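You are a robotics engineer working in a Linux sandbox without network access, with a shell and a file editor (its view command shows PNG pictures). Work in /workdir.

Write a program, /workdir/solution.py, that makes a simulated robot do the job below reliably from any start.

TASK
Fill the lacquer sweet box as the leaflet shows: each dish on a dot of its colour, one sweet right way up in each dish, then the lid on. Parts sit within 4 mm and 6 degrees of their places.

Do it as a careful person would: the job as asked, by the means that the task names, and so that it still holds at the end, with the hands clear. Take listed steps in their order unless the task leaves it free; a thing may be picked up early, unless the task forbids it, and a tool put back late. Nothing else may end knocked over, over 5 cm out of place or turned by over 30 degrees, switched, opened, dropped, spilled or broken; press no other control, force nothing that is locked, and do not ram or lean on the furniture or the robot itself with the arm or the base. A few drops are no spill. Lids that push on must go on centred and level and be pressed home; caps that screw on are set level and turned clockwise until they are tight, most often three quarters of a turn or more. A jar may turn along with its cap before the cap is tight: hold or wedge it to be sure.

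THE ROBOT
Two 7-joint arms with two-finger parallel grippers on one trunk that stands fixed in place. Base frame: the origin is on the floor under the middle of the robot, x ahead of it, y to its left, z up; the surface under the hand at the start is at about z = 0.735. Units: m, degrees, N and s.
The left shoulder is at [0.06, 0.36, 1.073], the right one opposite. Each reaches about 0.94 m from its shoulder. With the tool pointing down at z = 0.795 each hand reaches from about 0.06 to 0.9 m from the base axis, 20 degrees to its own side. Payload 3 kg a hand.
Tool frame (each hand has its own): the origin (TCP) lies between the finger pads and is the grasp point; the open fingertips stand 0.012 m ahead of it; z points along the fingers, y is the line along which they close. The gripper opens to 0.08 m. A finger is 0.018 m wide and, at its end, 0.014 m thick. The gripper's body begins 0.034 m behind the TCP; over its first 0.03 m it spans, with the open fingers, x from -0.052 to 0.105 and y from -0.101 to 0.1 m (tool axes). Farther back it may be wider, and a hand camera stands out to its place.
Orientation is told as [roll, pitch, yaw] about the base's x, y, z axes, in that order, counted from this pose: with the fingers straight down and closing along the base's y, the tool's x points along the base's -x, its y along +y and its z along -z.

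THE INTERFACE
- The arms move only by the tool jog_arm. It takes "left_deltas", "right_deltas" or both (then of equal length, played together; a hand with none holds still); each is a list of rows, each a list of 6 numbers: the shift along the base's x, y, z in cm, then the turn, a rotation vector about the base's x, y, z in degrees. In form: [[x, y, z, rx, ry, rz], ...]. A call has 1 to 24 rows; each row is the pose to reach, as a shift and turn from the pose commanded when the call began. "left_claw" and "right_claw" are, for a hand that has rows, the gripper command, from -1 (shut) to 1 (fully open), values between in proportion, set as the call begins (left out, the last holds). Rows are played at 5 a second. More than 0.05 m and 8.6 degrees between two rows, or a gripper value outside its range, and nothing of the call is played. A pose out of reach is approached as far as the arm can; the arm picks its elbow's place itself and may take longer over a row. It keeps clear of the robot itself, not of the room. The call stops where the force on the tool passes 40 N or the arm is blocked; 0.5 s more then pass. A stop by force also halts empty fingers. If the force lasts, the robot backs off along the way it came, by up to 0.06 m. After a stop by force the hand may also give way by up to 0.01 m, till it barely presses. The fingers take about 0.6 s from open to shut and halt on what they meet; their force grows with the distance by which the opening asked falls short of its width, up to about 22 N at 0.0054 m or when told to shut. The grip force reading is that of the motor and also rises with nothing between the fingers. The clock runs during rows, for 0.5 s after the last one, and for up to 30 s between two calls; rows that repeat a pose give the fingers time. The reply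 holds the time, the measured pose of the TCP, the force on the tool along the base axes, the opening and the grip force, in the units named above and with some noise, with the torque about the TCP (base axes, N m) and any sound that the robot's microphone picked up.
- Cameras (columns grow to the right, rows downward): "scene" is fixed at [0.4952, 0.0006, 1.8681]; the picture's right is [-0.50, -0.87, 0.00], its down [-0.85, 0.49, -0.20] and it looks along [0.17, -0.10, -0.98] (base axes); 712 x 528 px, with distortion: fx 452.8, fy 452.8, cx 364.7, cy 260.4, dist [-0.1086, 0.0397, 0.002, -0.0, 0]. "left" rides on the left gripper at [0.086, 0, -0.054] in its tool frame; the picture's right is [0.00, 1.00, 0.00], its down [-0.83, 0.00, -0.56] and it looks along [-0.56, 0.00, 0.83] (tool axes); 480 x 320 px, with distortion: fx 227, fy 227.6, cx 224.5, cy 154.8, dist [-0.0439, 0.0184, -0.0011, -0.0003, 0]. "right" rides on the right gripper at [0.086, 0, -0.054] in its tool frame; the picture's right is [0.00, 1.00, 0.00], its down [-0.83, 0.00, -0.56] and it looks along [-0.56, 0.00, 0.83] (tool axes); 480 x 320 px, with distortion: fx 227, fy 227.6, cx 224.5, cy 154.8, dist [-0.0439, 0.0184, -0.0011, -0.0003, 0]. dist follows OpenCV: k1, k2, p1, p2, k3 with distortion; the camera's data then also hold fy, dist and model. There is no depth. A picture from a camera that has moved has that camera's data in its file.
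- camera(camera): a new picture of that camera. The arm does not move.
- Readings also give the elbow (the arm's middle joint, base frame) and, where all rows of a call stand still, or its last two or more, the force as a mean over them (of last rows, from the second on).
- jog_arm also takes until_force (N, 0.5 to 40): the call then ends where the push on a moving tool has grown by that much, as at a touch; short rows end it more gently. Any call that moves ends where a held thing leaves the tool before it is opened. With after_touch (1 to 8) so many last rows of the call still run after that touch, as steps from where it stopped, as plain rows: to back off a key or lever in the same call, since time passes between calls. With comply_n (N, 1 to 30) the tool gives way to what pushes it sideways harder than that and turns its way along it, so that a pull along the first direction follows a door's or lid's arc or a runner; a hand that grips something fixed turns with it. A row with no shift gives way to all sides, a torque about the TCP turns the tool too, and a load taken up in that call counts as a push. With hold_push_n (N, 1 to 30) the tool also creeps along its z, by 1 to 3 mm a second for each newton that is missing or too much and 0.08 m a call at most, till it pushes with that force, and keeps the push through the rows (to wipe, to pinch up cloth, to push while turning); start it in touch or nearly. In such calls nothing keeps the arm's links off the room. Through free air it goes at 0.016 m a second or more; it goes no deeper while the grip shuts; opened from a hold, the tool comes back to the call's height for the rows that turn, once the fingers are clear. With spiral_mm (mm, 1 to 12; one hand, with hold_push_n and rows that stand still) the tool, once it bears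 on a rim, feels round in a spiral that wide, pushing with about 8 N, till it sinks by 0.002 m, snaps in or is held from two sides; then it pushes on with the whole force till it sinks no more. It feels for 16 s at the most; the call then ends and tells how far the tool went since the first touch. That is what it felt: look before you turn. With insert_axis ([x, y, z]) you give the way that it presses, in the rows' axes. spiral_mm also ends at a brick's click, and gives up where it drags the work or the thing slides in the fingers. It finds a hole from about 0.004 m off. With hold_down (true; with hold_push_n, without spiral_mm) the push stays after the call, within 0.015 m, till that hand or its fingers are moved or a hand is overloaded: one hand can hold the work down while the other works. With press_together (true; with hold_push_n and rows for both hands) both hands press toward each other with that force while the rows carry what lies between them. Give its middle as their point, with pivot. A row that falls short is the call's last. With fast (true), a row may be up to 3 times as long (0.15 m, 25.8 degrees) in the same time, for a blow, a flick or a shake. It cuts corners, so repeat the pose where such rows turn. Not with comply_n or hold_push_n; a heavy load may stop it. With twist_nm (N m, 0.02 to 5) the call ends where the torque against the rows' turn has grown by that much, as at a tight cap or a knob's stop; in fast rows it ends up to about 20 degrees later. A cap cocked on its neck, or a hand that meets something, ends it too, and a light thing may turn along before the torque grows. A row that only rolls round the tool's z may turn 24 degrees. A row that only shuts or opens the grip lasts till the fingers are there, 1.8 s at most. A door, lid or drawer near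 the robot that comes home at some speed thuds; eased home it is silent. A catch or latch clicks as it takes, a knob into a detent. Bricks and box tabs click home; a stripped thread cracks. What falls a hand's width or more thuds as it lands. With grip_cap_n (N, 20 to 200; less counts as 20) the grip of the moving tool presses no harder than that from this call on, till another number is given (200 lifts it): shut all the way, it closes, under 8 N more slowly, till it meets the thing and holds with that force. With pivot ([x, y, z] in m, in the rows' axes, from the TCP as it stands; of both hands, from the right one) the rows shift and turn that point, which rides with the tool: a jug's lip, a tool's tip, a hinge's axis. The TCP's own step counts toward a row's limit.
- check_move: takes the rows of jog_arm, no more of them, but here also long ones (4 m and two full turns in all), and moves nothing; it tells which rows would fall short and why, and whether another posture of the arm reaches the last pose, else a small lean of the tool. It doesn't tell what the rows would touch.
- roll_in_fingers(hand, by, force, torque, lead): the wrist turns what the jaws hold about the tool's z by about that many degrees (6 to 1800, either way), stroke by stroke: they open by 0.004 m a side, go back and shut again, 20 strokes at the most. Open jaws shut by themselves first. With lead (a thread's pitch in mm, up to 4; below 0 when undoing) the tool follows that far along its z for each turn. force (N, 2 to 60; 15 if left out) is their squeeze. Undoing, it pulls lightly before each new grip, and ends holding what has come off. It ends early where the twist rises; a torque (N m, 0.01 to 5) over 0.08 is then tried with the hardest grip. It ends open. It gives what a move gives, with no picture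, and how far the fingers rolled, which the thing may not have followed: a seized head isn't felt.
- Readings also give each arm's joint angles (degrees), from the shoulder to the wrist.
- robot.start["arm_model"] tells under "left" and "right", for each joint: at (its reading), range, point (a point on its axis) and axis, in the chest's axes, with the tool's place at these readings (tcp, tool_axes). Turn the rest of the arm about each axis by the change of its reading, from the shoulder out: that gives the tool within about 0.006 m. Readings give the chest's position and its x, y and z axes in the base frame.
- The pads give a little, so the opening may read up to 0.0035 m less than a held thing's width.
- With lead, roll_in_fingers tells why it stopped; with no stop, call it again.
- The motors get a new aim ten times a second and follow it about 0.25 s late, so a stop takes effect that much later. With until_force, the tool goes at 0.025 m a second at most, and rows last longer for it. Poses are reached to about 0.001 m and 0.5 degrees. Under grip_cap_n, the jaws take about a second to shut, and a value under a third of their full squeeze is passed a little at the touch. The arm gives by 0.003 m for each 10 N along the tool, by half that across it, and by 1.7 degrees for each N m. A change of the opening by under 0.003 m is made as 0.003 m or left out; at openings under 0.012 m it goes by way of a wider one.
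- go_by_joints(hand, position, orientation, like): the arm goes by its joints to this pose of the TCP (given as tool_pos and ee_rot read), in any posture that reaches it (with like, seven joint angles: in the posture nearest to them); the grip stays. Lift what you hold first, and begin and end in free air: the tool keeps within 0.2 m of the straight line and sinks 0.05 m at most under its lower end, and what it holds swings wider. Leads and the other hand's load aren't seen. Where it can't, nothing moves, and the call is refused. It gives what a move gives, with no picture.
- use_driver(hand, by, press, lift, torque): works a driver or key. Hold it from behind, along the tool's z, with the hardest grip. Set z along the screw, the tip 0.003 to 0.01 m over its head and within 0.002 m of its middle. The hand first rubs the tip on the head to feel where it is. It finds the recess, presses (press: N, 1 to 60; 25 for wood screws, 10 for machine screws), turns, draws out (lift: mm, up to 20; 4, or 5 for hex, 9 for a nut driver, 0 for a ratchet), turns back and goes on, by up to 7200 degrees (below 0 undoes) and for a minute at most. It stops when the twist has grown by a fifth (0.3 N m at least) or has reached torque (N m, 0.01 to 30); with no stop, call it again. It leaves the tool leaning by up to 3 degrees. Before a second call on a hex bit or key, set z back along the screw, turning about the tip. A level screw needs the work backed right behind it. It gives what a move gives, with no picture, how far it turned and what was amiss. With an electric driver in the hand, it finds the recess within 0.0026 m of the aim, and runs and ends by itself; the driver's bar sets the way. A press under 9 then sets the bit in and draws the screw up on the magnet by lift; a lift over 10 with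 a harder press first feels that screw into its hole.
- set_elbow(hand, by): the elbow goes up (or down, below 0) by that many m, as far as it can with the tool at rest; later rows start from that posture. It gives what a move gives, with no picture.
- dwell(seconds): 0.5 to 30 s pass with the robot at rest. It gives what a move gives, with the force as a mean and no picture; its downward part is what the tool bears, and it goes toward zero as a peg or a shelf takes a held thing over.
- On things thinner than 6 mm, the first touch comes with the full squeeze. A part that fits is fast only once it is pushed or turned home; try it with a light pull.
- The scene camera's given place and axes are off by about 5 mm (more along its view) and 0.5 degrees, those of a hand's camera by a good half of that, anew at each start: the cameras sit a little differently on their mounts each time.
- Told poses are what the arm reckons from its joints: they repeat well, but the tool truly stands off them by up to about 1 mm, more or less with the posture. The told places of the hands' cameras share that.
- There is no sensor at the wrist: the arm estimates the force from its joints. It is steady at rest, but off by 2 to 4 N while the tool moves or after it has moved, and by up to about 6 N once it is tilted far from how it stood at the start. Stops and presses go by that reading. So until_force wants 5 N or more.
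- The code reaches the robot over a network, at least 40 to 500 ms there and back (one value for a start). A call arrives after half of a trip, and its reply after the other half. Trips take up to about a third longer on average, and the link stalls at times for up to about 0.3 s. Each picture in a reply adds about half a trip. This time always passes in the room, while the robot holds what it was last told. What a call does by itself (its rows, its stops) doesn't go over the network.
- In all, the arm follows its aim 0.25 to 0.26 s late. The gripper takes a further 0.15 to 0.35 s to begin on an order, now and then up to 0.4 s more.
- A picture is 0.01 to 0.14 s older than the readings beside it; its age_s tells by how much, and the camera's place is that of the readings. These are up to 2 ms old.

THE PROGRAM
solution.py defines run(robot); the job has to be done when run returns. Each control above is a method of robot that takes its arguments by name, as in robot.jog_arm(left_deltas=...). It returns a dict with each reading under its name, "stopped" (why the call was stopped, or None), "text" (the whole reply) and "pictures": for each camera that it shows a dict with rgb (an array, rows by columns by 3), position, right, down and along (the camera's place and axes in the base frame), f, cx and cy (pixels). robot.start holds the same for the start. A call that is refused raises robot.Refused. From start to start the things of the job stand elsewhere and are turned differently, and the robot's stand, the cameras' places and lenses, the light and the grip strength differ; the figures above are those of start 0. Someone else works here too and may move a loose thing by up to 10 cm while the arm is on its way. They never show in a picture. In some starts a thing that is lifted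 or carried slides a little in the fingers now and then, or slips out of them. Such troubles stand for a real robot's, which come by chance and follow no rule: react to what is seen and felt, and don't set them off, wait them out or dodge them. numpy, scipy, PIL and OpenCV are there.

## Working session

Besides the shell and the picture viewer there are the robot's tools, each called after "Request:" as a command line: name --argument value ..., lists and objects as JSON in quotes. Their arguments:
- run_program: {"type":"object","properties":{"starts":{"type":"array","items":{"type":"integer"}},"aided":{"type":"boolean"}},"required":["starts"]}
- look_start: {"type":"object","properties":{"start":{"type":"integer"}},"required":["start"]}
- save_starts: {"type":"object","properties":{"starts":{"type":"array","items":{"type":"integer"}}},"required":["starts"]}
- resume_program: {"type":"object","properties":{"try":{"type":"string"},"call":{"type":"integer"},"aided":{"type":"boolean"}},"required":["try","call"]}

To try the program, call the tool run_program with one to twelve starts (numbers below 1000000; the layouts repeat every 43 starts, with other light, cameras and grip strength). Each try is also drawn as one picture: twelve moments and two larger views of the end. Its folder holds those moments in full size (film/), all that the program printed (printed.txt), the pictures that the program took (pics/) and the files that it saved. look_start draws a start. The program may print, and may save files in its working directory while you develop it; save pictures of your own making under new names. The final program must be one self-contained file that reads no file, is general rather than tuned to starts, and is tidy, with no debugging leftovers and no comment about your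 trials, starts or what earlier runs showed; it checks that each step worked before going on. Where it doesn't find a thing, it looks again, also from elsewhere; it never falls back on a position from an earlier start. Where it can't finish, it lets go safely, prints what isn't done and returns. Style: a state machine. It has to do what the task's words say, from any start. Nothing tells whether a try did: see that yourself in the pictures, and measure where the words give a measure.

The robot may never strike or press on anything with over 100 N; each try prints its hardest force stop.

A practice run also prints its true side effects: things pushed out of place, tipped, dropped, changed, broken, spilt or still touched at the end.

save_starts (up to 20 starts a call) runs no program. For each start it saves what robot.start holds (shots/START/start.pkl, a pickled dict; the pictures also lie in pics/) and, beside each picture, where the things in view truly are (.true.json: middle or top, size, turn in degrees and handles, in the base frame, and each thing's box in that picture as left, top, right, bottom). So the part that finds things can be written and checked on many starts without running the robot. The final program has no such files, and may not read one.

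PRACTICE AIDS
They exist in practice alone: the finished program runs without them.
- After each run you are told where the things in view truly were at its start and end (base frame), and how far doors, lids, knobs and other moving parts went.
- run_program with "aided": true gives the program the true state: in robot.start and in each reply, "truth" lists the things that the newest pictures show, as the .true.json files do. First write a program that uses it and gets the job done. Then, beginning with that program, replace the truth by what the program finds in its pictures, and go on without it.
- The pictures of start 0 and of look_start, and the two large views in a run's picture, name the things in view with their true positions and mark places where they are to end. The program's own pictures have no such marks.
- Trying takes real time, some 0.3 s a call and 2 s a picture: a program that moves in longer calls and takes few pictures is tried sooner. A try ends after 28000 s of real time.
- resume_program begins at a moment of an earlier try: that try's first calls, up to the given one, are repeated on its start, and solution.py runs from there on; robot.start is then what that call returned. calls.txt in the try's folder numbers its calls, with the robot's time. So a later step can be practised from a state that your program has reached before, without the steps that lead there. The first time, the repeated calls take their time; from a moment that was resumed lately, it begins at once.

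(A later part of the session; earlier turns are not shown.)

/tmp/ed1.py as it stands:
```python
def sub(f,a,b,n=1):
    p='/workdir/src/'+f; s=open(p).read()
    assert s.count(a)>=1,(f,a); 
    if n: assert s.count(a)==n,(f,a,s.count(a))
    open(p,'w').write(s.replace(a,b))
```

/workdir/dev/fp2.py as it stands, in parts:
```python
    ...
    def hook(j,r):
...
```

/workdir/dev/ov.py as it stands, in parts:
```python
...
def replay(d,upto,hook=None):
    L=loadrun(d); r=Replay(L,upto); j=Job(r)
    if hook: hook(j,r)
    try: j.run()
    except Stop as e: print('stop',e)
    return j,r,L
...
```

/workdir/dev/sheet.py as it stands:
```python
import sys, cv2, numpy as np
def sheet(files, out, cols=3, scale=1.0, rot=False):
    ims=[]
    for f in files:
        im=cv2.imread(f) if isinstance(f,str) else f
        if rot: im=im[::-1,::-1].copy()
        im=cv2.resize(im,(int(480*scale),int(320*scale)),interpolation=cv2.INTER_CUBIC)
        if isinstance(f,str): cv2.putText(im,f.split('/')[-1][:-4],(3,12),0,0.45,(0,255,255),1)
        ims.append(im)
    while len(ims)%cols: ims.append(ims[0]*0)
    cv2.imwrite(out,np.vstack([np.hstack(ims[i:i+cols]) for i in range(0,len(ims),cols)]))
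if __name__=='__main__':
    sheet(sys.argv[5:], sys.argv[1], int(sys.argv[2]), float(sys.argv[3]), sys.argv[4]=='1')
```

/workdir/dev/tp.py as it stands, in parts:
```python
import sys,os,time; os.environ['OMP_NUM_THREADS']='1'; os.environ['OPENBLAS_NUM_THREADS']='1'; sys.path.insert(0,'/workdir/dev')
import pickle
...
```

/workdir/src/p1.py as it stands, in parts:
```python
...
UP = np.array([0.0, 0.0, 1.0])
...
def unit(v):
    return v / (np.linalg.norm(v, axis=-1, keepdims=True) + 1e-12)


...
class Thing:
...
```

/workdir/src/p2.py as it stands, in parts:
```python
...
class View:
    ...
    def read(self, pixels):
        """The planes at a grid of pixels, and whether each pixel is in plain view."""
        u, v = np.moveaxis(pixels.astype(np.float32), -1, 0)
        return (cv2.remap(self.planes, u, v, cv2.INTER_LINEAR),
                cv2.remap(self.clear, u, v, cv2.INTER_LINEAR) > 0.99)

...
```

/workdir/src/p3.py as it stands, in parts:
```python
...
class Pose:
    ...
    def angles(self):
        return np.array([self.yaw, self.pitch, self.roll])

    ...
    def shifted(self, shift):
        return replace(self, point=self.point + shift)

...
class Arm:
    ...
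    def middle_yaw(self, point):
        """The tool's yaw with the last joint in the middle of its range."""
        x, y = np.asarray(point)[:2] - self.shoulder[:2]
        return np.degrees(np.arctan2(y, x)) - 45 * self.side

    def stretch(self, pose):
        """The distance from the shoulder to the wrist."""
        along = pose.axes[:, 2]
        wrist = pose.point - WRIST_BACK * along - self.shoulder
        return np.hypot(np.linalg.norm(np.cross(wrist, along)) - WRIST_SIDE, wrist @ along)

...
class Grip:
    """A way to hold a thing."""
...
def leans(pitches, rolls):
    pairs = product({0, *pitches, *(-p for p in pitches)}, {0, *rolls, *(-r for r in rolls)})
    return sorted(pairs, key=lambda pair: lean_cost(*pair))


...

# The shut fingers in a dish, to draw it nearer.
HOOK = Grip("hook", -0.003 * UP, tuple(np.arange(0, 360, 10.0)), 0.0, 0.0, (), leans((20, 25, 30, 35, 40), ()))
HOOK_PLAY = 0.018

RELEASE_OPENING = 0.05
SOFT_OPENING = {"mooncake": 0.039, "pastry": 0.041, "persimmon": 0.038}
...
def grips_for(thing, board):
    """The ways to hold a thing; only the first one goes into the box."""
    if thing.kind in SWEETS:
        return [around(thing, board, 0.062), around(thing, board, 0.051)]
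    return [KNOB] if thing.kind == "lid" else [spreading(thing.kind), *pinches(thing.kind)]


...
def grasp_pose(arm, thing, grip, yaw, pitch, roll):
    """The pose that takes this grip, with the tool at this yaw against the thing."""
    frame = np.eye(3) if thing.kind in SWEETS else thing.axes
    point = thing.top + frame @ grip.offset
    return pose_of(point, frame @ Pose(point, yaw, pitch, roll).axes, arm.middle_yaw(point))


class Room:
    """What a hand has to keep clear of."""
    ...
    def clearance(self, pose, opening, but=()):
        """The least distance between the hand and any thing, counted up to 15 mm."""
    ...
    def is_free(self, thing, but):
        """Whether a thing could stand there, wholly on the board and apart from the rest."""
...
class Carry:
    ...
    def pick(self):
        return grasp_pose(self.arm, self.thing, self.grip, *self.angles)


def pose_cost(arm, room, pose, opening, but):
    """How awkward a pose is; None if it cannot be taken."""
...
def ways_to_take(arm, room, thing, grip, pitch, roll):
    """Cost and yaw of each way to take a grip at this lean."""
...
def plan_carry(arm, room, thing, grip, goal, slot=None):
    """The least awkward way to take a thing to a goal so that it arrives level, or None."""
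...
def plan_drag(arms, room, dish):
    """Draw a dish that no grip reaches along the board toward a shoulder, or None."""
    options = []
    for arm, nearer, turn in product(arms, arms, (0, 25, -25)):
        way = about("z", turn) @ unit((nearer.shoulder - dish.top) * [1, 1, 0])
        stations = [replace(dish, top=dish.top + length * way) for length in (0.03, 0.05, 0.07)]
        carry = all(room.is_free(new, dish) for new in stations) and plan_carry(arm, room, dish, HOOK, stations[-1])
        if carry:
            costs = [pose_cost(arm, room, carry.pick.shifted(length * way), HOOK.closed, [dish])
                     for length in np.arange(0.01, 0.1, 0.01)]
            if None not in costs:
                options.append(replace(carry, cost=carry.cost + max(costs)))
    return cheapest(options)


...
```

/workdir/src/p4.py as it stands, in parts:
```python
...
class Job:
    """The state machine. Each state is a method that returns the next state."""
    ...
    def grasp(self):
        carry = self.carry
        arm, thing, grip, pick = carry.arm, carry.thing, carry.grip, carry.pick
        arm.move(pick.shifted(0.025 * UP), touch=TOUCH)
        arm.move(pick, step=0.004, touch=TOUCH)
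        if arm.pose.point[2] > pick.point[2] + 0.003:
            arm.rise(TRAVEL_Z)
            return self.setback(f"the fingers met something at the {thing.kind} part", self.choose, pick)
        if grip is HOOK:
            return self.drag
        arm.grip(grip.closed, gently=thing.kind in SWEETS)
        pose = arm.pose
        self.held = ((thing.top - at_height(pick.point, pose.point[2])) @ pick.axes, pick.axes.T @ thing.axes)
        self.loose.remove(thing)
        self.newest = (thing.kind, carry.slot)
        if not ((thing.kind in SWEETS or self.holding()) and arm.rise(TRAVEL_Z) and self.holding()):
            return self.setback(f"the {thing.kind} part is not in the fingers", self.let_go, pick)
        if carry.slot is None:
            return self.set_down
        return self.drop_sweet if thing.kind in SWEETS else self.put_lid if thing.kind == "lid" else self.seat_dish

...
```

```bash
cd /workdir && grep -vE "^[0-9]+ (t=|camera)" runs/040_start20/out.txt | sed -n 1,140p | cut -c1-250
```

```text
== locate_box (call 0)
   box box [0.7956, -0.2285, 0.793] yaw 0.5 tilt 0.0 m 0.00 sh 0.00 mount [85.9, -1.1, -55.1]
== calibrate (call 1)
   track_box True box [0.7958, -0.2294, 0.793] yaw 0.4 tilt 0.0 m 0.00 sh 0.00 | true [0.798, -0.23, 0.77] yaw -90.0 tilt 0 err [-2.2, 0.6, 0.0]
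   box box [0.7978, -0.2299, 0.793] yaw 0.3 tilt 0.0 m 0.85 sh 0.80 | true [0.798, -0.23, 0.77] yaw -90.0 tilt 0 err [-0.2, 0.1, 0.0] mount [83.2, -2.2, -49.9]
== survey (call 11)
   track_box True box [0.7982, -0.2302, 0.793] yaw 0.3 tilt 0.0 m 0.88 sh 0.99 | true [0.798, -0.23, 0.77] yaw -90.0 tilt 0 err [0.2, -0.2, 0.0]
   leads []
   loose lid [0.7918, -0.5345, 0.763] yaw 0.2 tilt 0.0 m 0.88 sh 0.99 | true [0.792, -0.535, 0.768] yaw -90.0 tilt 0 err [-0.2, 0.5, -13.0]
   loose green [0.6465, -0.0003, 0.775] yaw -179.8 tilt 0.0 m 0.95 sh 1.00 | true [0.646, 0.0, 0.761] yaw -90.0 tilt 0 err [0.5, -0.3, 0.0]
   loose pink [0.7537, -0.0099, 0.775] yaw -18.4 tilt 0.0 m 0.91 sh 1.00 | true [0.753, -0.01, 0.761] yaw 72.0 tilt 0 err [0.7, 0.1, 0.0]
   loose green [0.7512, 0.1424, 0.775] yaw -179.7 tilt 0.0 m 0.72 sh 1.00 | true [0.751, 0.142, 0.761] yaw -90.0 tilt 0 err [0.2, 0.4, 0.0]
   loose yellow [0.6187, -0.1251, 0.775] yaw 0.3 tilt 0.0 m 0.89 sh 1.00 | true [0.618, -0.125, 0.761] yaw -90.0 tilt 0 err [0.7, -0.1, 0.0]
   loose green [0.8712, -0.0139, 0.775] yaw -175.0 tilt 0.0 m 0.88 sh 1.00 | true [0.87, -0.015, 0.761] yaw -85.0 tilt 0 err [1.2, 1.1, 0.0]
   loose pink [0.65, 0.1735, 0.775] yaw 1.7 tilt 0.0 m 0.78 sh 1.00 | true [0.652, 0.174, 0.761] yaw 92.0 tilt 0 err [-2.0, -0.5, 0.0]
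   loose pink [0.8572, 0.1431, 0.775] yaw -179.8 tilt 0.0 m 0.83 sh 1.00 | true [0.856, 0.142, 0.761] yaw -90.0 tilt 0 err [1.2, 1.1, 0.0]
   loose pastry [0.5538, -0.4761, 0.766] yaw -0.0 tilt 23.1 m 0.86 sh 1.00 | true [0.558, -0.476, 0.754] yaw 85.0 tilt 31 err [0.8, -0.1, 0.5]
   loose pastry [0.5523, -0.5709, 0.7662] yaw -0.0 tilt 20.2 m 0.82 sh 1.00 | true [0.558, -0.57, 0.754] yaw 82.0 tilt 30 err [-1.3, -0.9, 0.5]
   loose pastry [0.623, -0.2053, 0.772] yaw 0.0 tilt 0.0 m 0.79 sh 1.00 | true [0.622, -0.205, 0.759] yaw -90.0 tilt 0 err [1.0, -0.3, 0.5]
   loose mooncake [0.64, -0.4682, 0.771] yaw 0.0 tilt 0.0 m 0.98 sh 1.00 | true [0.639, -0.468, 0.759] yaw -69.0 tilt 0 err [1.0, -0.2, -0.0]
   loose mooncake [0.6351, -0.2946, 0.771] yaw 0.0 tilt 0.0 m 0.96 sh 1.00 | true [0.635, -0.295, 0.759] yaw 60.0 tilt 0 err [0.1, 0.4, -0.0]
   loose mooncake [0.6681, -0.7114, 0.759] yaw 0.0 tilt 0.0 m 0.94 sh 1.00 | true [0.668, -0.711, 0.747] yaw -177.0 tilt 0 err [0.1, -0.4, -0.0]
   loose persimmon [0.6241, -0.3645, 0.768] yaw 0.0 tilt 0.0 m 0.83 sh 1.00 | true [0.624, -0.364, 0.757] yaw 13.0 tilt 0 err [0.1, -0.5, 0.5]
   board board [0.7393, -0.23, 0.747] yaw 0.1 tilt 0.0 m 0.58 sh 0.35
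== choose (call 31)
   plan right spread yellow [0.6187, -0.1251, 0.775] yaw 0.3 tilt 0.0 m 0.89 sh 1.00 | true [0.618, -0.125, 0.761] yaw -90.0 tilt 0 err [0.7, -0.1, 0.0] -> slot 0 [0.798, -0.23, 0.781] pick [90.0, -0.0, 0.0] place [90.0, -0.0, 0.0] cost 0 cpu 0.0
== approach (call 31)
   sight yellow [0.617, -0.1249, 0.775] yaw 0.2 tilt 0.0 m 0.77 sh 1.00 | true [0.618, -0.125, 0.761] yaw -90.0 tilt 0 err [-1.0, 0.1, 0.0]
   sight yellow [0.6179, -0.125, 0.775] yaw 0.3 tilt 0.0 m 0.78 sh 0.62 | true [0.618, -0.125, 0.761] yaw -90.0 tilt 0 err [-0.1, -0.0, 0.0]
== grasp (call 35)
== seat_dish (call 39)
   check_hand yellow [0.7982, -0.2308, 0.8336] yaw 1.0 tilt 0.2 m 0.81 sh 0.35 | true [0.798, -0.231, 0.82] yaw -90.0 tilt 0 err [0.2, 0.2, -0.4]
   track_box True box [0.7976, -0.23, 0.793] yaw 0.3 tilt 0.0 m 0.84 sh 0.55 | true [0.798, -0.23, 0.77] yaw -90.0 tilt 0 err [-0.4, 0.0, 0.0]
== inspect (call 47)
   track_box True box [0.7979, -0.2302, 0.793] yaw 0.2 tilt 0.0 m 0.87 sh 1.00 | true [0.798, -0.23, 0.77] yaw -90.0 tilt 0 err [-0.1, -0.2, 0.0]
== choose (call 49)
   plan right spread pink [0.7537, -0.0099, 0.775] yaw -18.4 tilt 0.0 m 0.91 sh 1.00 | true [0.753, -0.01, 0.761] yaw 72.0 tilt 0 err [0.7, 0.1, 0.0] -> slot 6 [0.831, -0.286, 0.781] pick [72.0, -0.0, 0.0] place [30.0, -0.0, 0.0] cost 0 cpu 0.1
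== approach (call 49)
   sight pink [0.7518, -0.0081, 0.775] yaw -17.9 tilt 0.0 m 0.71 sh 1.00 | true [0.753, -0.01, 0.761] yaw 72.0 tilt 0 err [-1.2, 1.9, 0.0]
   sight pink [0.7529, -0.0093, 0.775] yaw -17.9 tilt 0.0 m 0.74 sh 0.64 | true [0.753, -0.01, 0.761] yaw 72.0 tilt 0 err [-0.1, 0.7, 0.0]
== grasp (call 54)
== seat_dish (call 58)
   check_hand pink [0.831, -0.2857, 0.8339] yaw -60.1 tilt 0.3 m 0.87 sh 0.48 | true [0.83, -0.286, 0.82] yaw 29.0 tilt 1 err [1.0, 0.3, -0.1]
   track_box True box [0.7976, -0.2299, 0.793] yaw 0.2 tilt 0.0 m 0.80 sh 0.35 | true [0.798, -0.23, 0.77] yaw -90.0 tilt 0 err [-0.4, 0.1, 0.0]
== inspect (call 66)
   track_box True box [0.7982, -0.2298, 0.793] yaw 0.1 tilt 0.0 m 0.87 sh 0.99 | true [0.798, -0.23, 0.77] yaw -90.0 tilt 0 err [0.2, 0.2, 0.0]
== choose (call 68)
   plan right spread pink [0.65, 0.1735, 0.775] yaw 1.7 tilt 0.0 m 0.78 sh 1.00 | true [0.652, 0.174, 0.761] yaw 92.0 tilt 0 err [-2.0, -0.5, 0.0] -> slot 4 [0.734, -0.23, 0.781] pick [92.0, -0.0, 0.0] place [-90.0, -0.0, 0.0] cost 5 cpu 0.1
== approach (call 68)
   sight pink [0.6507, 0.1742, 0.775] yaw 2.2 tilt 0.0 m 0.76 sh 1.00 | true [0.652, 0.174, 0.761] yaw 92.0 tilt 0 err [-1.3, 0.2, 0.0]
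   sight pink [0.6517, 0.1739, 0.775] yaw 1.8 tilt 0.0 m 0.83 sh 0.63 | true [0.652, 0.174, 0.761] yaw 92.0 tilt 0 err [-0.3, -0.1, 0.0]
== grasp (call 73)
== seat_dish (call 77)
   check_hand pink [0.7346, -0.2312, 0.8351] yaw -179.4 tilt 0.2 m 0.76 sh 0.48 | true [0.734, -0.231, 0.82] yaw -90.0 tilt 0 err [0.5, -0.2, 1.1]
   track_box True box [0.7978, -0.2301, 0.793] yaw 0.0 tilt 0.0 m 0.82 sh 0.38
== inspect (call 86)
   track_box True box [0.798, -0.2301, 0.793] yaw 0.1 tilt 0.0 m 0.85 sh 0.99 | true [0.798, -0.23, 0.77] yaw -90.0 tilt 0 err [-0.0, -0.1, 0.0]
== choose (call 89)
   plan left pinch pink [0.8572, 0.1431, 0.775] yaw -179.8 tilt 0.0 m 0.83 sh 1.00 | true [0.856, 0.142, 0.761] yaw -90.0 tilt 0 err [1.2, 1.1, 0.0] -> slot None [0.739, -0.02, 0.775] pick [-30.0, 8.0, 0.0] place [-30.0, 8.0, 0.0] cost 14 cpu 0.1
== approach (call 89)
   sight pink [0.856, 0.1381, 0.7707] yaw -179.9 tilt 0.0 m 0.80 sh 1.00 | true [0.856, 0.142, 0.761] yaw -90.0 tilt 0 err [-0.0, -3.9, -4.3]
   sight pink [0.8564, 0.1382, 0.7712] yaw -180.0 tilt 0.0 m 0.81 sh 0.86 | true [0.856, 0.142, 0.761] yaw -90.0 tilt 0 err [0.4, -3.8, -3.8]
== grasp (call 94)
== set_down (call 98)
== choose (call 103)
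   plan right spread pink [0.7388, -0.02, 0.775] yaw -179.8 tilt 0.0 m 0.00 sh 0.00 | true [0.856, 0.142, 0.761] yaw -90.0 tilt 0 err [-117.2, -162.0, 0.0] -> slot 2 [0.83, -0.174, 0.781] pick [90.0, -0.0, 0.0] place [-30.0, -0.0, 0.0] cost 2 cpu 0.0
== approach (call 103)
   sight pink [0.7382, -0.0171, 0.775] yaw -179.0 tilt 0.0 m 0.82 sh 1.00 | true [0.739, -0.018, 0.761] yaw -90.0 tilt 0 err [-0.8, 0.9, 0.0]
   sight pink [0.7388, -0.0172, 0.775] yaw -179.5 tilt 0.0 m 0.83 sh 0.64 | true [0.739, -0.018, 0.761] yaw -90.0 tilt 0 err [-0.2, 0.8, 0.0]
== grasp (call 109)
== seat_dish (call 113)
   check_hand pink [0.8303, -0.1732, 0.8342] yaw 59.9 tilt 0.3 m 0.87 sh 0.50 | true [0.83, -0.173, 0.82] yaw 150.0 tilt 0 err [0.4, -0.3, 0.2]
   track_box True box [0.7981, -0.23, 0.793] yaw 0.1 tilt 0.0 m 0.88 sh 0.35 | true [0.798, -0.23, 0.77] yaw -90.0 tilt 0 err [0.1, 0.0, 0.0]
== inspect (call 121)
   track_box True box [0.7985, -0.2301, 0.793] yaw 0.1 tilt 0.0 m 0.86 sh 1.00 | true [0.798, -0.23, 0.77] yaw -90.0 tilt 0 err [0.5, -0.1, 0.0]
== choose (call 123)
   plan right spread green [0.6465, -0.0003, 0.775] yaw -179.8 tilt 0.0 m 0.95 sh 1.00 | true [0.646, 0.0, 0.761] yaw -90.0 tilt 0 err [0.5, -0.3, 0.0] -> slot 3 [0.766, -0.174, 0.781] pick [90.0, -0.0, 0.0] place [30.0, -0.0, 0.0] cost 1 cpu 0.1
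== approach (call 123)
   sight green [0.646, 0.0009, 0.775] yaw -179.5 tilt 0.0 m 0.85 sh 1.00 | true [0.646, 0.0, 0.761] yaw -90.0 tilt 0 err [-0.0, 0.9, 0.0]
   sight green [0.6462, 0.0006, 0.775] yaw -179.7 tilt 0.0 m 0.89 sh 0.64 | true [0.646, 0.0, 0.761] yaw -90.0 tilt 0 err [0.2, 0.6, 0.0]
== grasp (call 127)
== seat_dish (call 131)
   check_hand green [0.7645, -0.1747, 0.8339] yaw 120.1 tilt 0.2 m 0.95 sh 0.50 | true [0.764, -0.175, 0.82] yaw -150.0 tilt 0 err [0.4, 0.3, -0.1]
   track_box True box [0.7977, -0.23, 0.793] yaw -0.1 tilt 0.0 m 0.86 sh 0.33 | true [0.798, -0.23, 0.77] yaw -90.0 tilt 0 err [-0.3, -0.0, 0.0]
== inspect (call 139)
   track_box True box [0.7978, -0.2308, 0.793] yaw -0.0 tilt 0.0 m 0.86 sh 0.99 | true [0.798, -0.23, 0.77] yaw -90.0 tilt 0 err [-0.2, -0.8, 0.0]
== choose (call 141)
   plan left pinch green [0.7512, 0.1424, 0.775] yaw -179.7 tilt 0.0 m 0.72 sh 1.00 | true [0.751, 0.142, 0.761] yaw -90.0 tilt 0 err [0.2, 0.4, 0.0] -> slot None [0.679, 0.07, 0.775] pick [-90.0, -0.0, 0.0] place [-90.0, -0.0, 0.0] cost 6 cpu 0.3
== approach (call 141)
   sight green [0.7479, 0.1417, 0.7708] yaw 179.9 tilt 0.0 m 0.94 sh 1.00 | true [0.751, 0.142, 0.761] yaw -90.0 tilt 0 err [-3.1, -0.3, -4.2]
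   sight green [0.7485, 0.1411, 0.7711] yaw -179.9 tilt 0.0 m 0.85 sh 0.84 | true [0.751, 0.142, 0.761] yaw -90.0 tilt 0 err [-2.5, -0.9, -3.9]
== grasp (call 146)
== set_down (call 150)
== choose (call 155)
   plan right spread green [0.6786, 0.0699, 0.775] yaw -179.7 tilt 0.0 m 0.00 sh 0.00 | true [0.751, 0.142, 0.761] yaw -90.0 tilt 0 err [-72.4, -72.1, 0.0] -> slot 5 [0.765, -0.287, 0.781] pick [90.0, -0.0, 0.0] place [150.0, -0.0, 0.0] cost 2 cpu 0.
== approach (call 155)
   sight green [0.678, 0.0723, 0.775] yaw -179.4 tilt 0.0 m 0.86 sh 1.00 | true [0.678, 0.071, 0.761] yaw -90.0 tilt 0 err [-0.0, 1.3, 0.0]
   sight green [0.6781, 0.0717, 0.775] yaw -179.5 tilt 0.0 m 0.92 sh 0.64 | true [0.678, 0.071, 0.761] yaw -90.0 tilt 0 err [0.1, 0.7, 0.0]
== grasp (call 161)
== seat_dish (call 165)
   check_hand green [0.7654, -0.2871, 0.8334] yaw -119.5 tilt 0.2 m 0.74 sh 0.50 | true [0.766, -0.287, 0.819] yaw -30.0 tilt 0 err [-0.6, -0.1, 0.4]
   track_box True box [0.797, -0.2303, 0.793] yaw -0.0 tilt 0.0 m 0.74 sh 0.36 | true [0.798, -0.23, 0.77] yaw -90.0 tilt 0 err [-1.0, -0.3, 0.0]
== inspect (call 173)
   track_box True box [0.7978, -0.2303, 0.793] yaw -0.1 tilt 0.0 m 0.89 sh 0.99 | true [0.798, -0.23, 0.77] yaw -90.0 tilt 0 err [-0.2, -0.3, 0.0]
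== choose (call 177)
setback: no green part can be taken
== survey (call 177)
   track_box True box [0.7976, -0.2306, 0.793] yaw -0.1 tilt 0.0 m 0.87 sh 1.00 | true [0.798, -0.23, 0.77] yaw -90.0 tilt 0 err [-0.4, -0.6, 0.0]
   leads []
== choose (call 195)
setback: no green part can be taken
== survey (call 195)
   track_box True box [0.7977, -0.2304, 0.793] yaw 0.0 tilt 0.0 m 0.87 sh 1.00 | true [0.798, -0.23, 0.77] yaw -90.0 tilt 0 err [-0.3, -0.4, 0.0]
   leads []
== choose (call 213)
setback: no green part can be taken
== survey (call 213)
   track_box True box [0.7977, -0.2304, 0.793] yaw -0.1 tilt 0.0 m 0.90 sh 1.00 | true [0.798, -0.23, 0.77] yaw -90.0 tilt 0 err [-0.3, -0.4, 0.0]
   leads []
== choose (call 231)
setback: no green part can be taken
== survey (call 231)
   track_box True box [0.7977, -0.23, 0.793] yaw -0.1 tilt 0.0 m 0.88 sh 1.00 | true [0.798, -0.23, 0.77] yaw -90.0 tilt 0 err [-0.3, -0.0, 0.0]
   leads []
== choose (call 249)
   plan right hook green [0.8707, -0.0139, 0.775] yaw -174.9 tilt 0.0 m 0.86 sh 1.00 | true [0.87, -0.015, 0.761] yaw -85.0 tilt 0 err [0.7, 1.1, 0.0] -> slot None [0.807, 0.015, 0.775] pick [205.0, -35.0, 0.0] place [205.0, -35.0, 0.0] cost 60 cpu 0
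== approach (call 249)
   sight green [0.87, -0.0152, 0.775] yaw -175.0 tilt 0.0 m 0.95 sh 0.49 | true [0.87, -0.015, 0.761] yaw -85.0 tilt 0 err [-0.0, -0.2, 0.0]
   sight green [0.8699, -0.0151, 0.775] yaw -175.0 tilt 0.0 m 0.92 sh 0.52 | true [0.87, -0.015, 0.761] yaw -85.0 tilt 0 err [-0.1, -0.1, 0.0]
== grasp (call 256)
== drag (call 258)
== choose (call 261)
   plan right pinch green [0.8071, 0.0155, 0.775] yaw -175.0 tilt 0.0 m 0.86 sh 1.00 | true [0.87, -0.015, 0.761] yaw -85.0 tilt 0 err [-62.9, 30.5, 0.0] -> slot None [0.739, -0.02, 0.775] pick [95.0, -0.0, -4.0] place [95.0, 0.0, -4.0] cost 11 cpu 0
== approach (call 261)
   sight green [0.8156, 0.0123, 0.775] yaw -154.8 tilt 0.0 m 0.68 sh 1.00 | true [0.816, 0.012, 0.761] yaw -65.0 tilt 0 err [-0.4, 0.3, 0.0]
setback: the green part lies otherwise than thought
== choose (call 263)
   plan left pinch green [0.8156, 0.0123, 0.775] yaw -154.8 tilt 0.0 m 0.86 sh 1.00 | true [0.816, 0.012, 0.761] yaw -65.0 tilt 0 err [-0.4, 0.3, 0.0] -> slot None [0.739, -0.02, 0.775] pick [-5.0, 8.0, 0.0] place [-5.0, 8.0, 0.0] cost 15 cpu 0.2
== approach (call 263)
   sight green [0.8164, 0.0082, 0.771] yaw -154.7 tilt 0.0 m 0.91 sh 1.00 | true [0.816, 0.012, 0.761] yaw -65.0 tilt 0 err [0.4, -3.8, -4.0]
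```

```bash
cd /workdir && cat dev/ov.py dev/rl.py dev/pics.py; cat dev/mkwarm.py dev/warm.py; cat /tmp/ed1.py
```

```text
from rl import *
exec(src())
from sheet import sheet
def replay(d,upto,hook=None):
    L=loadrun(d); r=Replay(L,upto); j=Job(r)
    if hook: hook(j,r)
    try: j.run()
    except Stop as e: print('stop',e)
    return j,r,L
def state_at(L,n):
    s=dict(L['start'])
    for e in L['log'][:n]:
        if e['call']!='camera' and 'reply' in e: s.update(e['reply'])
    return s
def view_at(L,n,mount,cam='right'):
    s=state_at(L,n); p=dict(L['log'][n-1]['reply']['pictures'][cam],rgb=rgb(L,n,cam))
    return View(p,np.array(s[cam+'_tool_pos']),Rotation.from_euler('xyz',s[cam+'_ee_rot'],degrees=True).as_matrix()@DOWNWARD,s[cam+'_opening'],mount)
def draw(L,n,view,things,cam='right',k=2,filled=(),reach=2):
    im=cv2.resize(rgb(L,n,cam)[...,::-1],None,fx=k,fy=k,interpolation=cv2.INTER_CUBIC)
    m=cv2.resize(view.clear,None,fx=k,fy=k)<0.5; im[m]=im[m]*0.6+[40,0,0]
    for t in things:
        rows=outline(t.kind,t.to_own(view.eye),filled)
        e,nn,found,clear=view.find_edges(t.to_base(rows[:,:3]),rows[:,3:6]@t.axes.T,rows[:,6:9]@t.axes.T,rows[:,9:],reach)
        P=view.project(t.to_base(rows[:,:3])); miss=np.abs(((P-e)*nn).sum(1))
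        for p,f,c,ms in zip(P,found,clear,miss):
            col=(128,128,128) if not c else (0,0,255) if not f else (0,255,0) if ms<1 else (0,165,255)
            cv2.circle(im,tuple(((p+0.5)*k-0.5).round().astype(int).tolist()),1,col,-1)
    cv2.putText(im,str(n),(3,15),0,0.6,(0,255,255),1)
    return im
def _desc(t): return ''
import sys,os; os.environ['OMP_NUM_THREADS']='1'; os.environ['OPENBLAS_NUM_THREADS']='1'
import pickle,glob,numpy as np,cv2
np.set_printoptions(suppress=True,linewidth=200,precision=2)
def loadrun(d):
    d=d if d.startswith('/') else glob.glob(f'/workdir/runs/{d}')[0]
    L=pickle.load(open(d+'/log.pkl','rb')); L['dir']=d
    fs=sorted((f for f in glob.glob(d+'/pics/*.png') if not os.path.basename(f).startswith('000_')),key=lambda f:int(os.path.basename(f).split('_')[0]))
    ns=[i+1 for i,e in enumerate(L['log']) if e['call']=='camera']; L['files']=dict(zip(ns[::-1],fs[::-1])); return L
def rgb(L,n,cam): return cv2.imread(L['files'][n] if n else f"{L['dir']}/pics/000_{cam}.png")[...,::-1].copy()
def src(): return ''.join(open(f).read() for f in sorted(glob.glob('/workdir/src/p[1-9].py')))
class Stop(Exception): pass
class Replay:
    class Refused(Exception): pass
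    def __init__(s,L,upto=10**9):
        s.L=L; s.n=0; s.upto=upto; s.start=s.fill(L['start'],0)
    def fill(s,r,n):
        r=dict(r); r['pictures']={c:dict(p,rgb=rgb(s.L,n,c)) for c,p in r['pictures'].items()}; return r
    def __getattr__(s,name):
        def f(**kw):
            if s.n>=min(s.upto,len(s.L['log'])): raise Stop()
            e=s.L['log'][s.n]; s.n+=1
            if e['call']!=name: raise Stop(f'mismatch at {s.n}: {name} vs {e["call"]}')
            if 'refused' in e: raise s.Refused(e['refused'])
            return s.fill(e['reply'],s.n)
        return f
from rl import *
from sheet import sheet
# usage: pics.py cols scale run:n,n,n ...
ims=[]
for a in sys.argv[3:]:
    d,ns=a.split(':'); L=loadrun(d)
    for n in ns.split(','):
        im=cv2.imread(L['files'][int(n)]); cv2.putText(im,f"{d.split('start')[1]}:{n}",(3,14),0,0.55,(0,255,255),1); ims.append(im)
sheet(ims,'/tmp/a.png',int(sys.argv[1]),float(sys.argv[2]))
# usage: mkwarm.py run call state  -> /tmp/warm.pkl
from rl import *
import io,contextlib
L=loadrun(sys.argv[1]); n=int(sys.argv[2])
code=open(L['dir']+'/solution.py').read().split('# ======== dev shim')[0]; exec(code)
r=Replay(L,n); j=Job(r)
try:
    with contextlib.redirect_stdout(io.StringIO()): j.run()
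except Stop as e: print('stop',e,r.n)
T=lambda t:(t.kind,t.top,t.axes)
c=j.carry
W=dict(start=r.start,readings={k:v for k,v in j.right.readings.items() if k!='pictures'},mount=j.right.mount,box=T(j.box),board=T(j.board),loose=[T(t) for t in j.loose],done=j.done,busy=j.busy.name,tried=[(p.point,p.yaw,p.pitch,p.roll) for p in j.tried],state=sys.argv[3],
  carry=c and (T(c.thing),(c.place.point,c.place.yaw,c.place.pitch,c.place.roll),T(c.goal),c.slot),extra=sys.argv[4] if len(sys.argv)>4 else '')
pickle.dump(W,open('/tmp/warm.pkl','wb')); print(sorted(j.done),[t.kind for t in j.loose],W['carry'] and W['carry'][1:])


def _run(robot):
    W=_pickle.load(open('/tmp/warm.pkl','rb')); type(robot).start=W['start']
    j=Job(robot); j.right.readings.update(W['readings']); j.right.mount=W['mount']; j.right.calibrated=True
    j.box=Thing(*W['box']); j.board=Thing(*W['board']); j.loose=[Thing(*t) for t in W['loose']]; j.done=W['done']; j.busy=getattr(j,W['busy']); j.tried=[Pose(*p) for p in W['tried']]
    if W['carry']: t,p,g,s=W['carry']; j.carry=Carry(j.right,Thing(*t),None,0,Pose(*p),Thing(*g),s,0)
    j.locate_box=getattr(j,W['state'])
    exec(open('/tmp/warm_extra.py').read(),globals(),dict(j=j,robot=robot))
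    j.run()
def sub(f,a,b,n=1):
    p='/workdir/src/'+f; s=open(p).read()
    assert s.count(a)>=1,(f,a); 
    if n: assert s.count(a)==n,(f,a,s.count(a))
    open(p,'w').write(s.replace(a,b))
```

```bash
cd /workdir/dev && cat > /tmp/t1.py <<'EOF'
import sys; sys.path.insert(0,'/workdir/dev')
from ov import *
import io,contextlib
with contextlib.redirect_stdout(io.StringIO()):
    j,r,L=replay('040_start20',177)
room=j.room()
d=[t for t in j.loose if t.kind=='green'][0]
print(d.top,d.yaw,[ (t.kind,t.top.round(3)) for t in room.things])
pickle.dump(dict(things=[(t.kind,t.top,t.axes) for t in room.things],board=(j.board.kind,j.board.top,j.board.axes),start=r.start),open('/tmp/c20.pkl','wb'))
arms=[j.right,j.left]
for arm in arms:
    for grip in [HOOK]+grips_for(d,j.board):
        for lean in grip.leans:
            w=ways_to_take(arm,room,d,grip,*lean)
            if w: print(arm.name,grip.name,lean,[(round(c,1),y) for c,y in w])
    for p in (-20,-25,-30,-35,-40,-45,20,25,30,35,40,45):
        best=min((arm.stretch(grasp_pose(arm,d,HOOK,y,p,0)),y) for y in HOOK.yaws)
        pose=grasp_pose(arm,d,HOOK,best[1],p,0)
        print(arm.name,p,round(best[0],4),best[1],round(pose.yaw-arm.middle_yaw(pose.point)),round(room.clearance(pose,0,[d]),4))
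EOF
python /tmp/t1.py
```

```text
[ 0.87 -0.01  0.78] -174.98255922676017 [('box', array([ 0.8 , -0.23,  0.79])), ('lid', array([ 0.79, -0.53,  0.76])), ('green', array([ 0.87, -0.01,  0.78])), ('pastry', array([ 0.55, -0.48,  0.77])), ('pastry', array([ 0.55, -0.57,  0.77])), ('pastry', array([ 0.62, -0.2 ,  0.77])), ('mooncake', array([ 0.64, -0.47,  0.77])), ('mooncake', array([ 0.64, -0.29,  0.77])), ('mooncake', array([ 0.67, -0.71,  0.76])), ('persimmon', array([ 0.62, -0.36,  0.77])), ('pink', array([ 0.73, -0.23,  0.78])), ('green', array([ 0.77, -0.17,  0.78])), ('yellow', array([ 0.8 , -0.23,  0.78])), ('pink', array([ 0.83, -0.29,  0.78])), ('green', array([ 0.77, -0.29,  0.78])), ('pink', array([ 0.83, -0.17,  0.78]))]
right hook (-40, 0) [(np.float64(5.9), np.float64(10.0)), (np.float64(9.2), np.float64(20.0)), (np.float64(6.2), np.float64(40.0))]
right -20 0.7412 20.0 137 -0.0111
right -25 0.7304 20.0 137 -0.0017
right -30 0.7216 20.0 137 0.0079
right -35 0.7147 20.0 137 0.0024
right -40 0.71 20.0 137 0.0038
right -45 0.7074 20.0 137 -0.0019
right 20 0.7412 200.0 -43 -0.013
right 25 0.7304 200.0 -43 -0.0155
right 30 0.7216 200.0 -43 -0.017
right 35 0.7147 200.0 -43 -0.0165
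right 40 0.71 200.0 -43 -0.0164
right 45 0.7074 200.0 -43 -0.0252
left -20 0.7523 330.0 -135 -0.0113
left -25 0.7415 330.0 -135 -0.002
left -30 0.7326 330.0 -135 0.0076
left -35 0.7257 330.0 -135 0.01
left -40 0.7209 330.0 -135 0.01
left -45 0.7182 330.0 -135 0.0102
left 20 0.7523 150.0 45 0.0106
left 25 0.7415 150.0 45 0.0103
left 30 0.7326 150.0 45 0.0019
left 35 0.7257 150.0 45 -0.0074
left 40 0.7209 150.0 45 -0.0164
left 45 0.7182 150.0 45 -0.0252
```

```bash
cd /workdir/dev && cp -r ../src /tmp/src_bak_040 && cat > /tmp/t2.py <<'EOF'
import sys; sys.path.insert(0,'/workdir/dev')
from ov import *
C=pickle.load(open('/tmp/c20.pkl','rb'))
class R: start=C['start']
j=Job(R); arms=[j.right,j.left]
things=[Thing(*t) for t in C['things']]; board=Thing(*C['board'])
d=things[2]
for y in (-0.05,-0.03,-0.015,0,0.02,0.05,0.08):
    s=f'{y:6.3f} '
    for x in (0.85,0.86,0.87,0.875,0.88,0.885,0.89):
        d.top=np.array([x,y,0.775]); room=Room(board,things,[])
        c=plan_drag(arms,room,d)
        s+=f'{c.arm.name[0]}{c.angles[1]:3.0f}/{c.cost:3.0f}  ' if c else '   --     '
    print(s,flush=True)
EOF
time python /tmp/t2.py; grep -l "plan .* hook" /workdir/runs/*/out.txt | head -20; grep -h "plan .* hook" /workdir/runs/*/out.txt | cut -c1-250 | tail
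```

```text
-0.050    --        --        --        --        --        --        --     
-0.030 r-25/ 38  r-30/ 45  r-35/ 62  r-35/ 59     --        --        --     
-0.015 r-25/ 35  r-30/ 40  r-35/ 58     --        --        --        --     
 0.000 l-30/ 36  r-35/ 41  l-40/ 49     --        --        --        --     
 0.020 l 25/ 25  l-30/ 36  l-35/ 41  l-40/ 46     --        --        --     
 0.050 l 20/ 20  l 25/ 25  l-30/ 35  l-30/ 37  l-35/ 42  l-35/ 43  l-40/ 48  
 0.080 l 20/ 20  l 20/ 20  l 25/ 25  l 25/ 25  l-30/ 36  l-30/ 37  l-35/ 42  
/workdir/runs/022_start14/out.txt
/workdir/runs/026_start14/out.txt
/workdir/runs/028_start20/out.txt
/workdir/runs/040_start20/out.txt
   plan right hook green [0.8715, -0.016, 0.775] yaw 163.8 tilt 0.0 m 0.91 sh 1.00 | true [0.87, -0.016, 0.761] yaw -106.0 tilt 0 err [1.5, 0.0, 0.0] -> slot None [0.808, 0.013, 0.775] pick [204.0, -35.0, 0.0] place [204.0, -35.0, 0.0] cost 58 cpu 0.
   plan right hook green [0.871, -0.0158, 0.775] yaw 163.8 tilt 0.0 m 0.89 sh 1.00 | true [0.87, -0.016, 0.761] yaw -106.0 tilt 0 err [1.0, 0.2, 0.0] -> slot None [0.807, 0.014, 0.775] pick [204.0, -35.0, 0.0] place [204.0, -35.0, 0.0] cost 58 cpu 0.
   plan right hook green [0.8714, -0.0159, 0.775] yaw 164.2 tilt 0.0 m 0.94 sh 0.84 | true [0.87, -0.016, 0.761] yaw -106.0 tilt 0 err [1.4, 0.1, 0.0] -> slot None [0.808, 0.014, 0.775] pick [204.0, -35.0, 0.0] place [204.0, -35.0, 0.0] cost 58 cpu 0
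   plan right hook green [0.8715, -0.0157, 0.775] yaw 163.8 tilt 0.0 m 0.95 sh 1.00 | true [0.87, -0.016, 0.761] yaw -106.0 tilt 0 err [1.5, 0.3, 0.0] -> slot None [0.808, 0.014, 0.775] pick [204.0, -35.0, 0.0] place [204.0, -35.0, 0.0] cost 59 cpu 0
   plan right hook green [0.871, -0.0154, 0.775] yaw 164.0 tilt 0.0 m 0.89 sh 1.00 | true [0.87, -0.016, 0.761] yaw -106.0 tilt 0 err [1.0, 0.6, 0.0] -> slot None [0.808, 0.014, 0.775] pick [204.0, -35.0, 0.0] place [204.0, -35.0, 0.0] cost 59 cpu 0.
   plan right hook green [0.8707, -0.0147, 0.775] yaw 164.0 tilt 0.0 m 0.89 sh 1.00 | true [0.87, -0.016, 0.761] yaw -106.0 tilt 0 err [0.7, 1.3, 0.0] -> slot None [0.807, 0.015, 0.775] pick [204.0, -35.0, 0.0] place [204.0, -35.0, 0.0] cost 59 cpu 0
   plan right hook green [0.8702, -0.0162, 0.775] yaw -175.5 tilt 0.0 m 0.82 sh 1.00 | true [0.87, -0.015, 0.761] yaw -85.0 tilt 0 err [0.2, -1.2, 0.0] -> slot None [0.807, 0.013, 0.775] pick [204.0, -35.0, 0.0] place [204.0, -35.0, 0.0] cost 57 cpu 
   plan right hook green [0.8707, -0.0139, 0.775] yaw -174.9 tilt 0.0 m 0.86 sh 1.00 | true [0.87, -0.015, 0.761] yaw -85.0 tilt 0 err [0.7, 1.1, 0.0] -> slot None [0.807, 0.015, 0.775] pick [205.0, -35.0, 0.0] place [205.0, -35.0, 0.0] cost 60 cpu 0
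real	0m20.815s
user	0m20.759s
sys	0m0.044s
```

```bash
cd /workdir/dev && cat > /tmp/e.py <<'EOF'
exec(open('/tmp/ed1.py').read())
sub('p3.py','''# The shut fingers in a dish, to draw it nearer.
HOOK = Grip("hook", -0.003 * UP, tuple(np.arange(0, 360, 10.0)), 0.0, 0.0, (), leans((20, 25, 30, 35, 40), ()))
HOOK_PLAY = 0.018

''','''def hook(dish, way):
    """The shut fingers in a dish, short of the wall by which they are to draw it this way."""
    return Grip("hook", 0.009 * way @ dish.axes, tuple(np.arange(0, 360, 10.0)), 0.0, 0.0, (),
                leans((20, 25, 30, 35, 40), ()))


HOOK_PLAY = 0.01
''')
sub('p3.py','''        carry = all(room.is_free(new, dish) for new in stations) and plan_carry(arm, room, dish, HOOK, stations[-1])
        if carry:
            costs = [pose_cost(arm, room, carry.pick.shifted(length * way), HOOK.closed, [dish])
                     for length in np.arange(0.01, 0.1, 0.01)]
''','''        free = all(room.is_free(new, dish) for new in stations)
        carry = free and plan_carry(arm, room, dish, hook(dish, way), stations[-1])
        if carry:
            costs = [pose_cost(arm, room, carry.pick.shifted(length * way), 0.0, [dish])
                     for length in np.arange(0.01, 0.09, 0.01)]
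''')
sub('p4.py','if grip is HOOK:','if grip.name == "hook":')
EOF
python /tmp/e.py; time python /tmp/t2.py
```

```text
-0.050 r 25/ 33  r-35/ 48     --        --        --        --        --     
-0.030 r-30/ 33  r-25/ 38  r-30/ 40  r-35/ 54  r-35/ 52     --        --     
-0.015 l 25/ 26  l-30/ 38  r-30/ 43  r-35/ 53     --        --        --     
 0.000 l 25/ 25  r-30/ 36  l-35/ 41  l-35/ 44  l-40/ 47     --        --     
 0.020 l 20/ 20  l 25/ 25  l-30/ 36  l-30/ 38  l-35/ 41  l-40/ 46     --     
 0.050 l 20/ 20  l 20/ 20  l 25/ 25  l 25/ 25  l-30/ 36  l-30/ 37  l-35/ 41  
 0.080 l 20/ 20  l 20/ 20  l 20/ 20  l 20/ 20  l 25/ 25  l 25/ 25  l-30/ 36  
real	0m21.482s
user	0m21.436s
sys	0m0.036s
```

```bash
cd /workdir/dev && cat > /tmp/e.py <<'EOF'
exec(open('/tmp/ed1.py').read())
sub('p3.py','''def hook(dish, way):
    """The shut fingers in a dish, short of the wall by which they are to draw it this way."""
    return Grip("hook", 0.009 * way @ dish.axes, tuple(np.arange(0, 360, 10.0)), 0.0, 0.0, (),
                leans((20, 25, 30, 35, 40), ()))
''','''def hook(dish, arm):
    """The shut fingers just within the near wall of a dish, to draw it nearer."""
    offset = 0.014 * unit((arm.shoulder - dish.top) * [1, 1, 0]) + 0.004 * UP
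    return Grip("hook", offset @ dish.axes, tuple(np.arange(0, 360, 10.0)), 0.0, 0.0, (),
                leans((20, 25, 30, 35, 40), ()))
''')
sub('p3.py','hook(dish, way), stations','hook(dish, arm), stations')
EOF
python /tmp/e.py; time python /tmp/t2.py
```

```text
-0.050 r 20/ 24  r 25/ 35     --        --        --        --        --     
-0.030 r 20/ 25  l 30/ 31  r-30/ 41  r-30/ 43  r-30/ 55  r-30/ 50     --     
-0.015 l 25/ 25  l 30/ 30  r-30/ 40  r-30/ 40  r-30/ 45  r-35/ 45     --     
 0.000 l 20/ 21  l 25/ 26  l 30/ 31  l-35/ 41  r-35/ 42  l-40/ 47     --     
 0.020 l 20/ 20  l 20/ 21  l 25/ 25  l 30/ 30  l 30/ 30  l-35/ 41  l-35/ 42  
 0.050 l 20/ 20  l 20/ 20  l 20/ 20  l 25/ 25  l 25/ 25  l 30/ 30  l 30/ 30  
 0.080 l 20/ 20  l 20/ 20  l 20/ 20  l 20/ 20  l 20/ 20  l 25/ 25  l 25/ 25  
real	0m21.395s
user	0m21.335s
sys	0m0.044s
```

```bash
cd /workdir/dev && for s in 8 1 27 5; do echo $s; grep -nE "^DROP pastry" ../runs/040_start$s/out.txt | cut -c1-120; done; grep -E "camera" ../runs/040_start8/out.txt | awk '$1>600 && $1<640{printf $1" "}'; echo;  grep -E "camera" ../runs/040_start1/out.txt | awk '$1>684 && $1<720{printf $1" "}'; echo; grep -E "camera" ../runs/040_start27/out.txt | awk '$1>660 && $1<700{printf $1" "}'
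```

```text
8
892:DROP pastry [([-0.101, -0.156], 0.759, 180)] call 604
978:DROP pastry [([-0.085, -0.03], 0.798, 42)] call 662
1
1010:DROP pastry [([-0.023, -0.069], 0.776, 133)] call 686
1233:DROP pastry [([-0.023, -0.068], 0.776, 133), ([-0.05, -0.087], 0.805, 0)] call 841
27
972:DROP pastry [([-0.029, -0.047], 0.776, 133)] call 665
1058:DROP pastry [([-0.03, -0.046], 0.776, 135), ([-0.049, -0.086], 0.805, 0)] call 723
1342:DROP pastry [([-0.029, -0.047], 0.771, 159), ([0.029, 0.043], 0.793, 0)] call 925
5
986:DROP pastry [([-0.052, -0.052], 0.779, 63)] call 665
1148:DROP pastry [([-0.046, -0.051], 0.775, 65), ([-0.094, -0.153], 0.759, 180)] call 779
604 606 607 615 617 619 621 623 625 627 629 631 633 635 
686 688 689 697 699 701 703 705 707 709 711 713 715 717 
665 667 668 676 678 680 682 684 686 688 690 692 694 696 
```

```bash
cd /workdir/dev && python pics.py 3 1 040_start8:615,619,631 040_start1:701,711,713 040_start27:680,690,692
```

```text
(no output)
```

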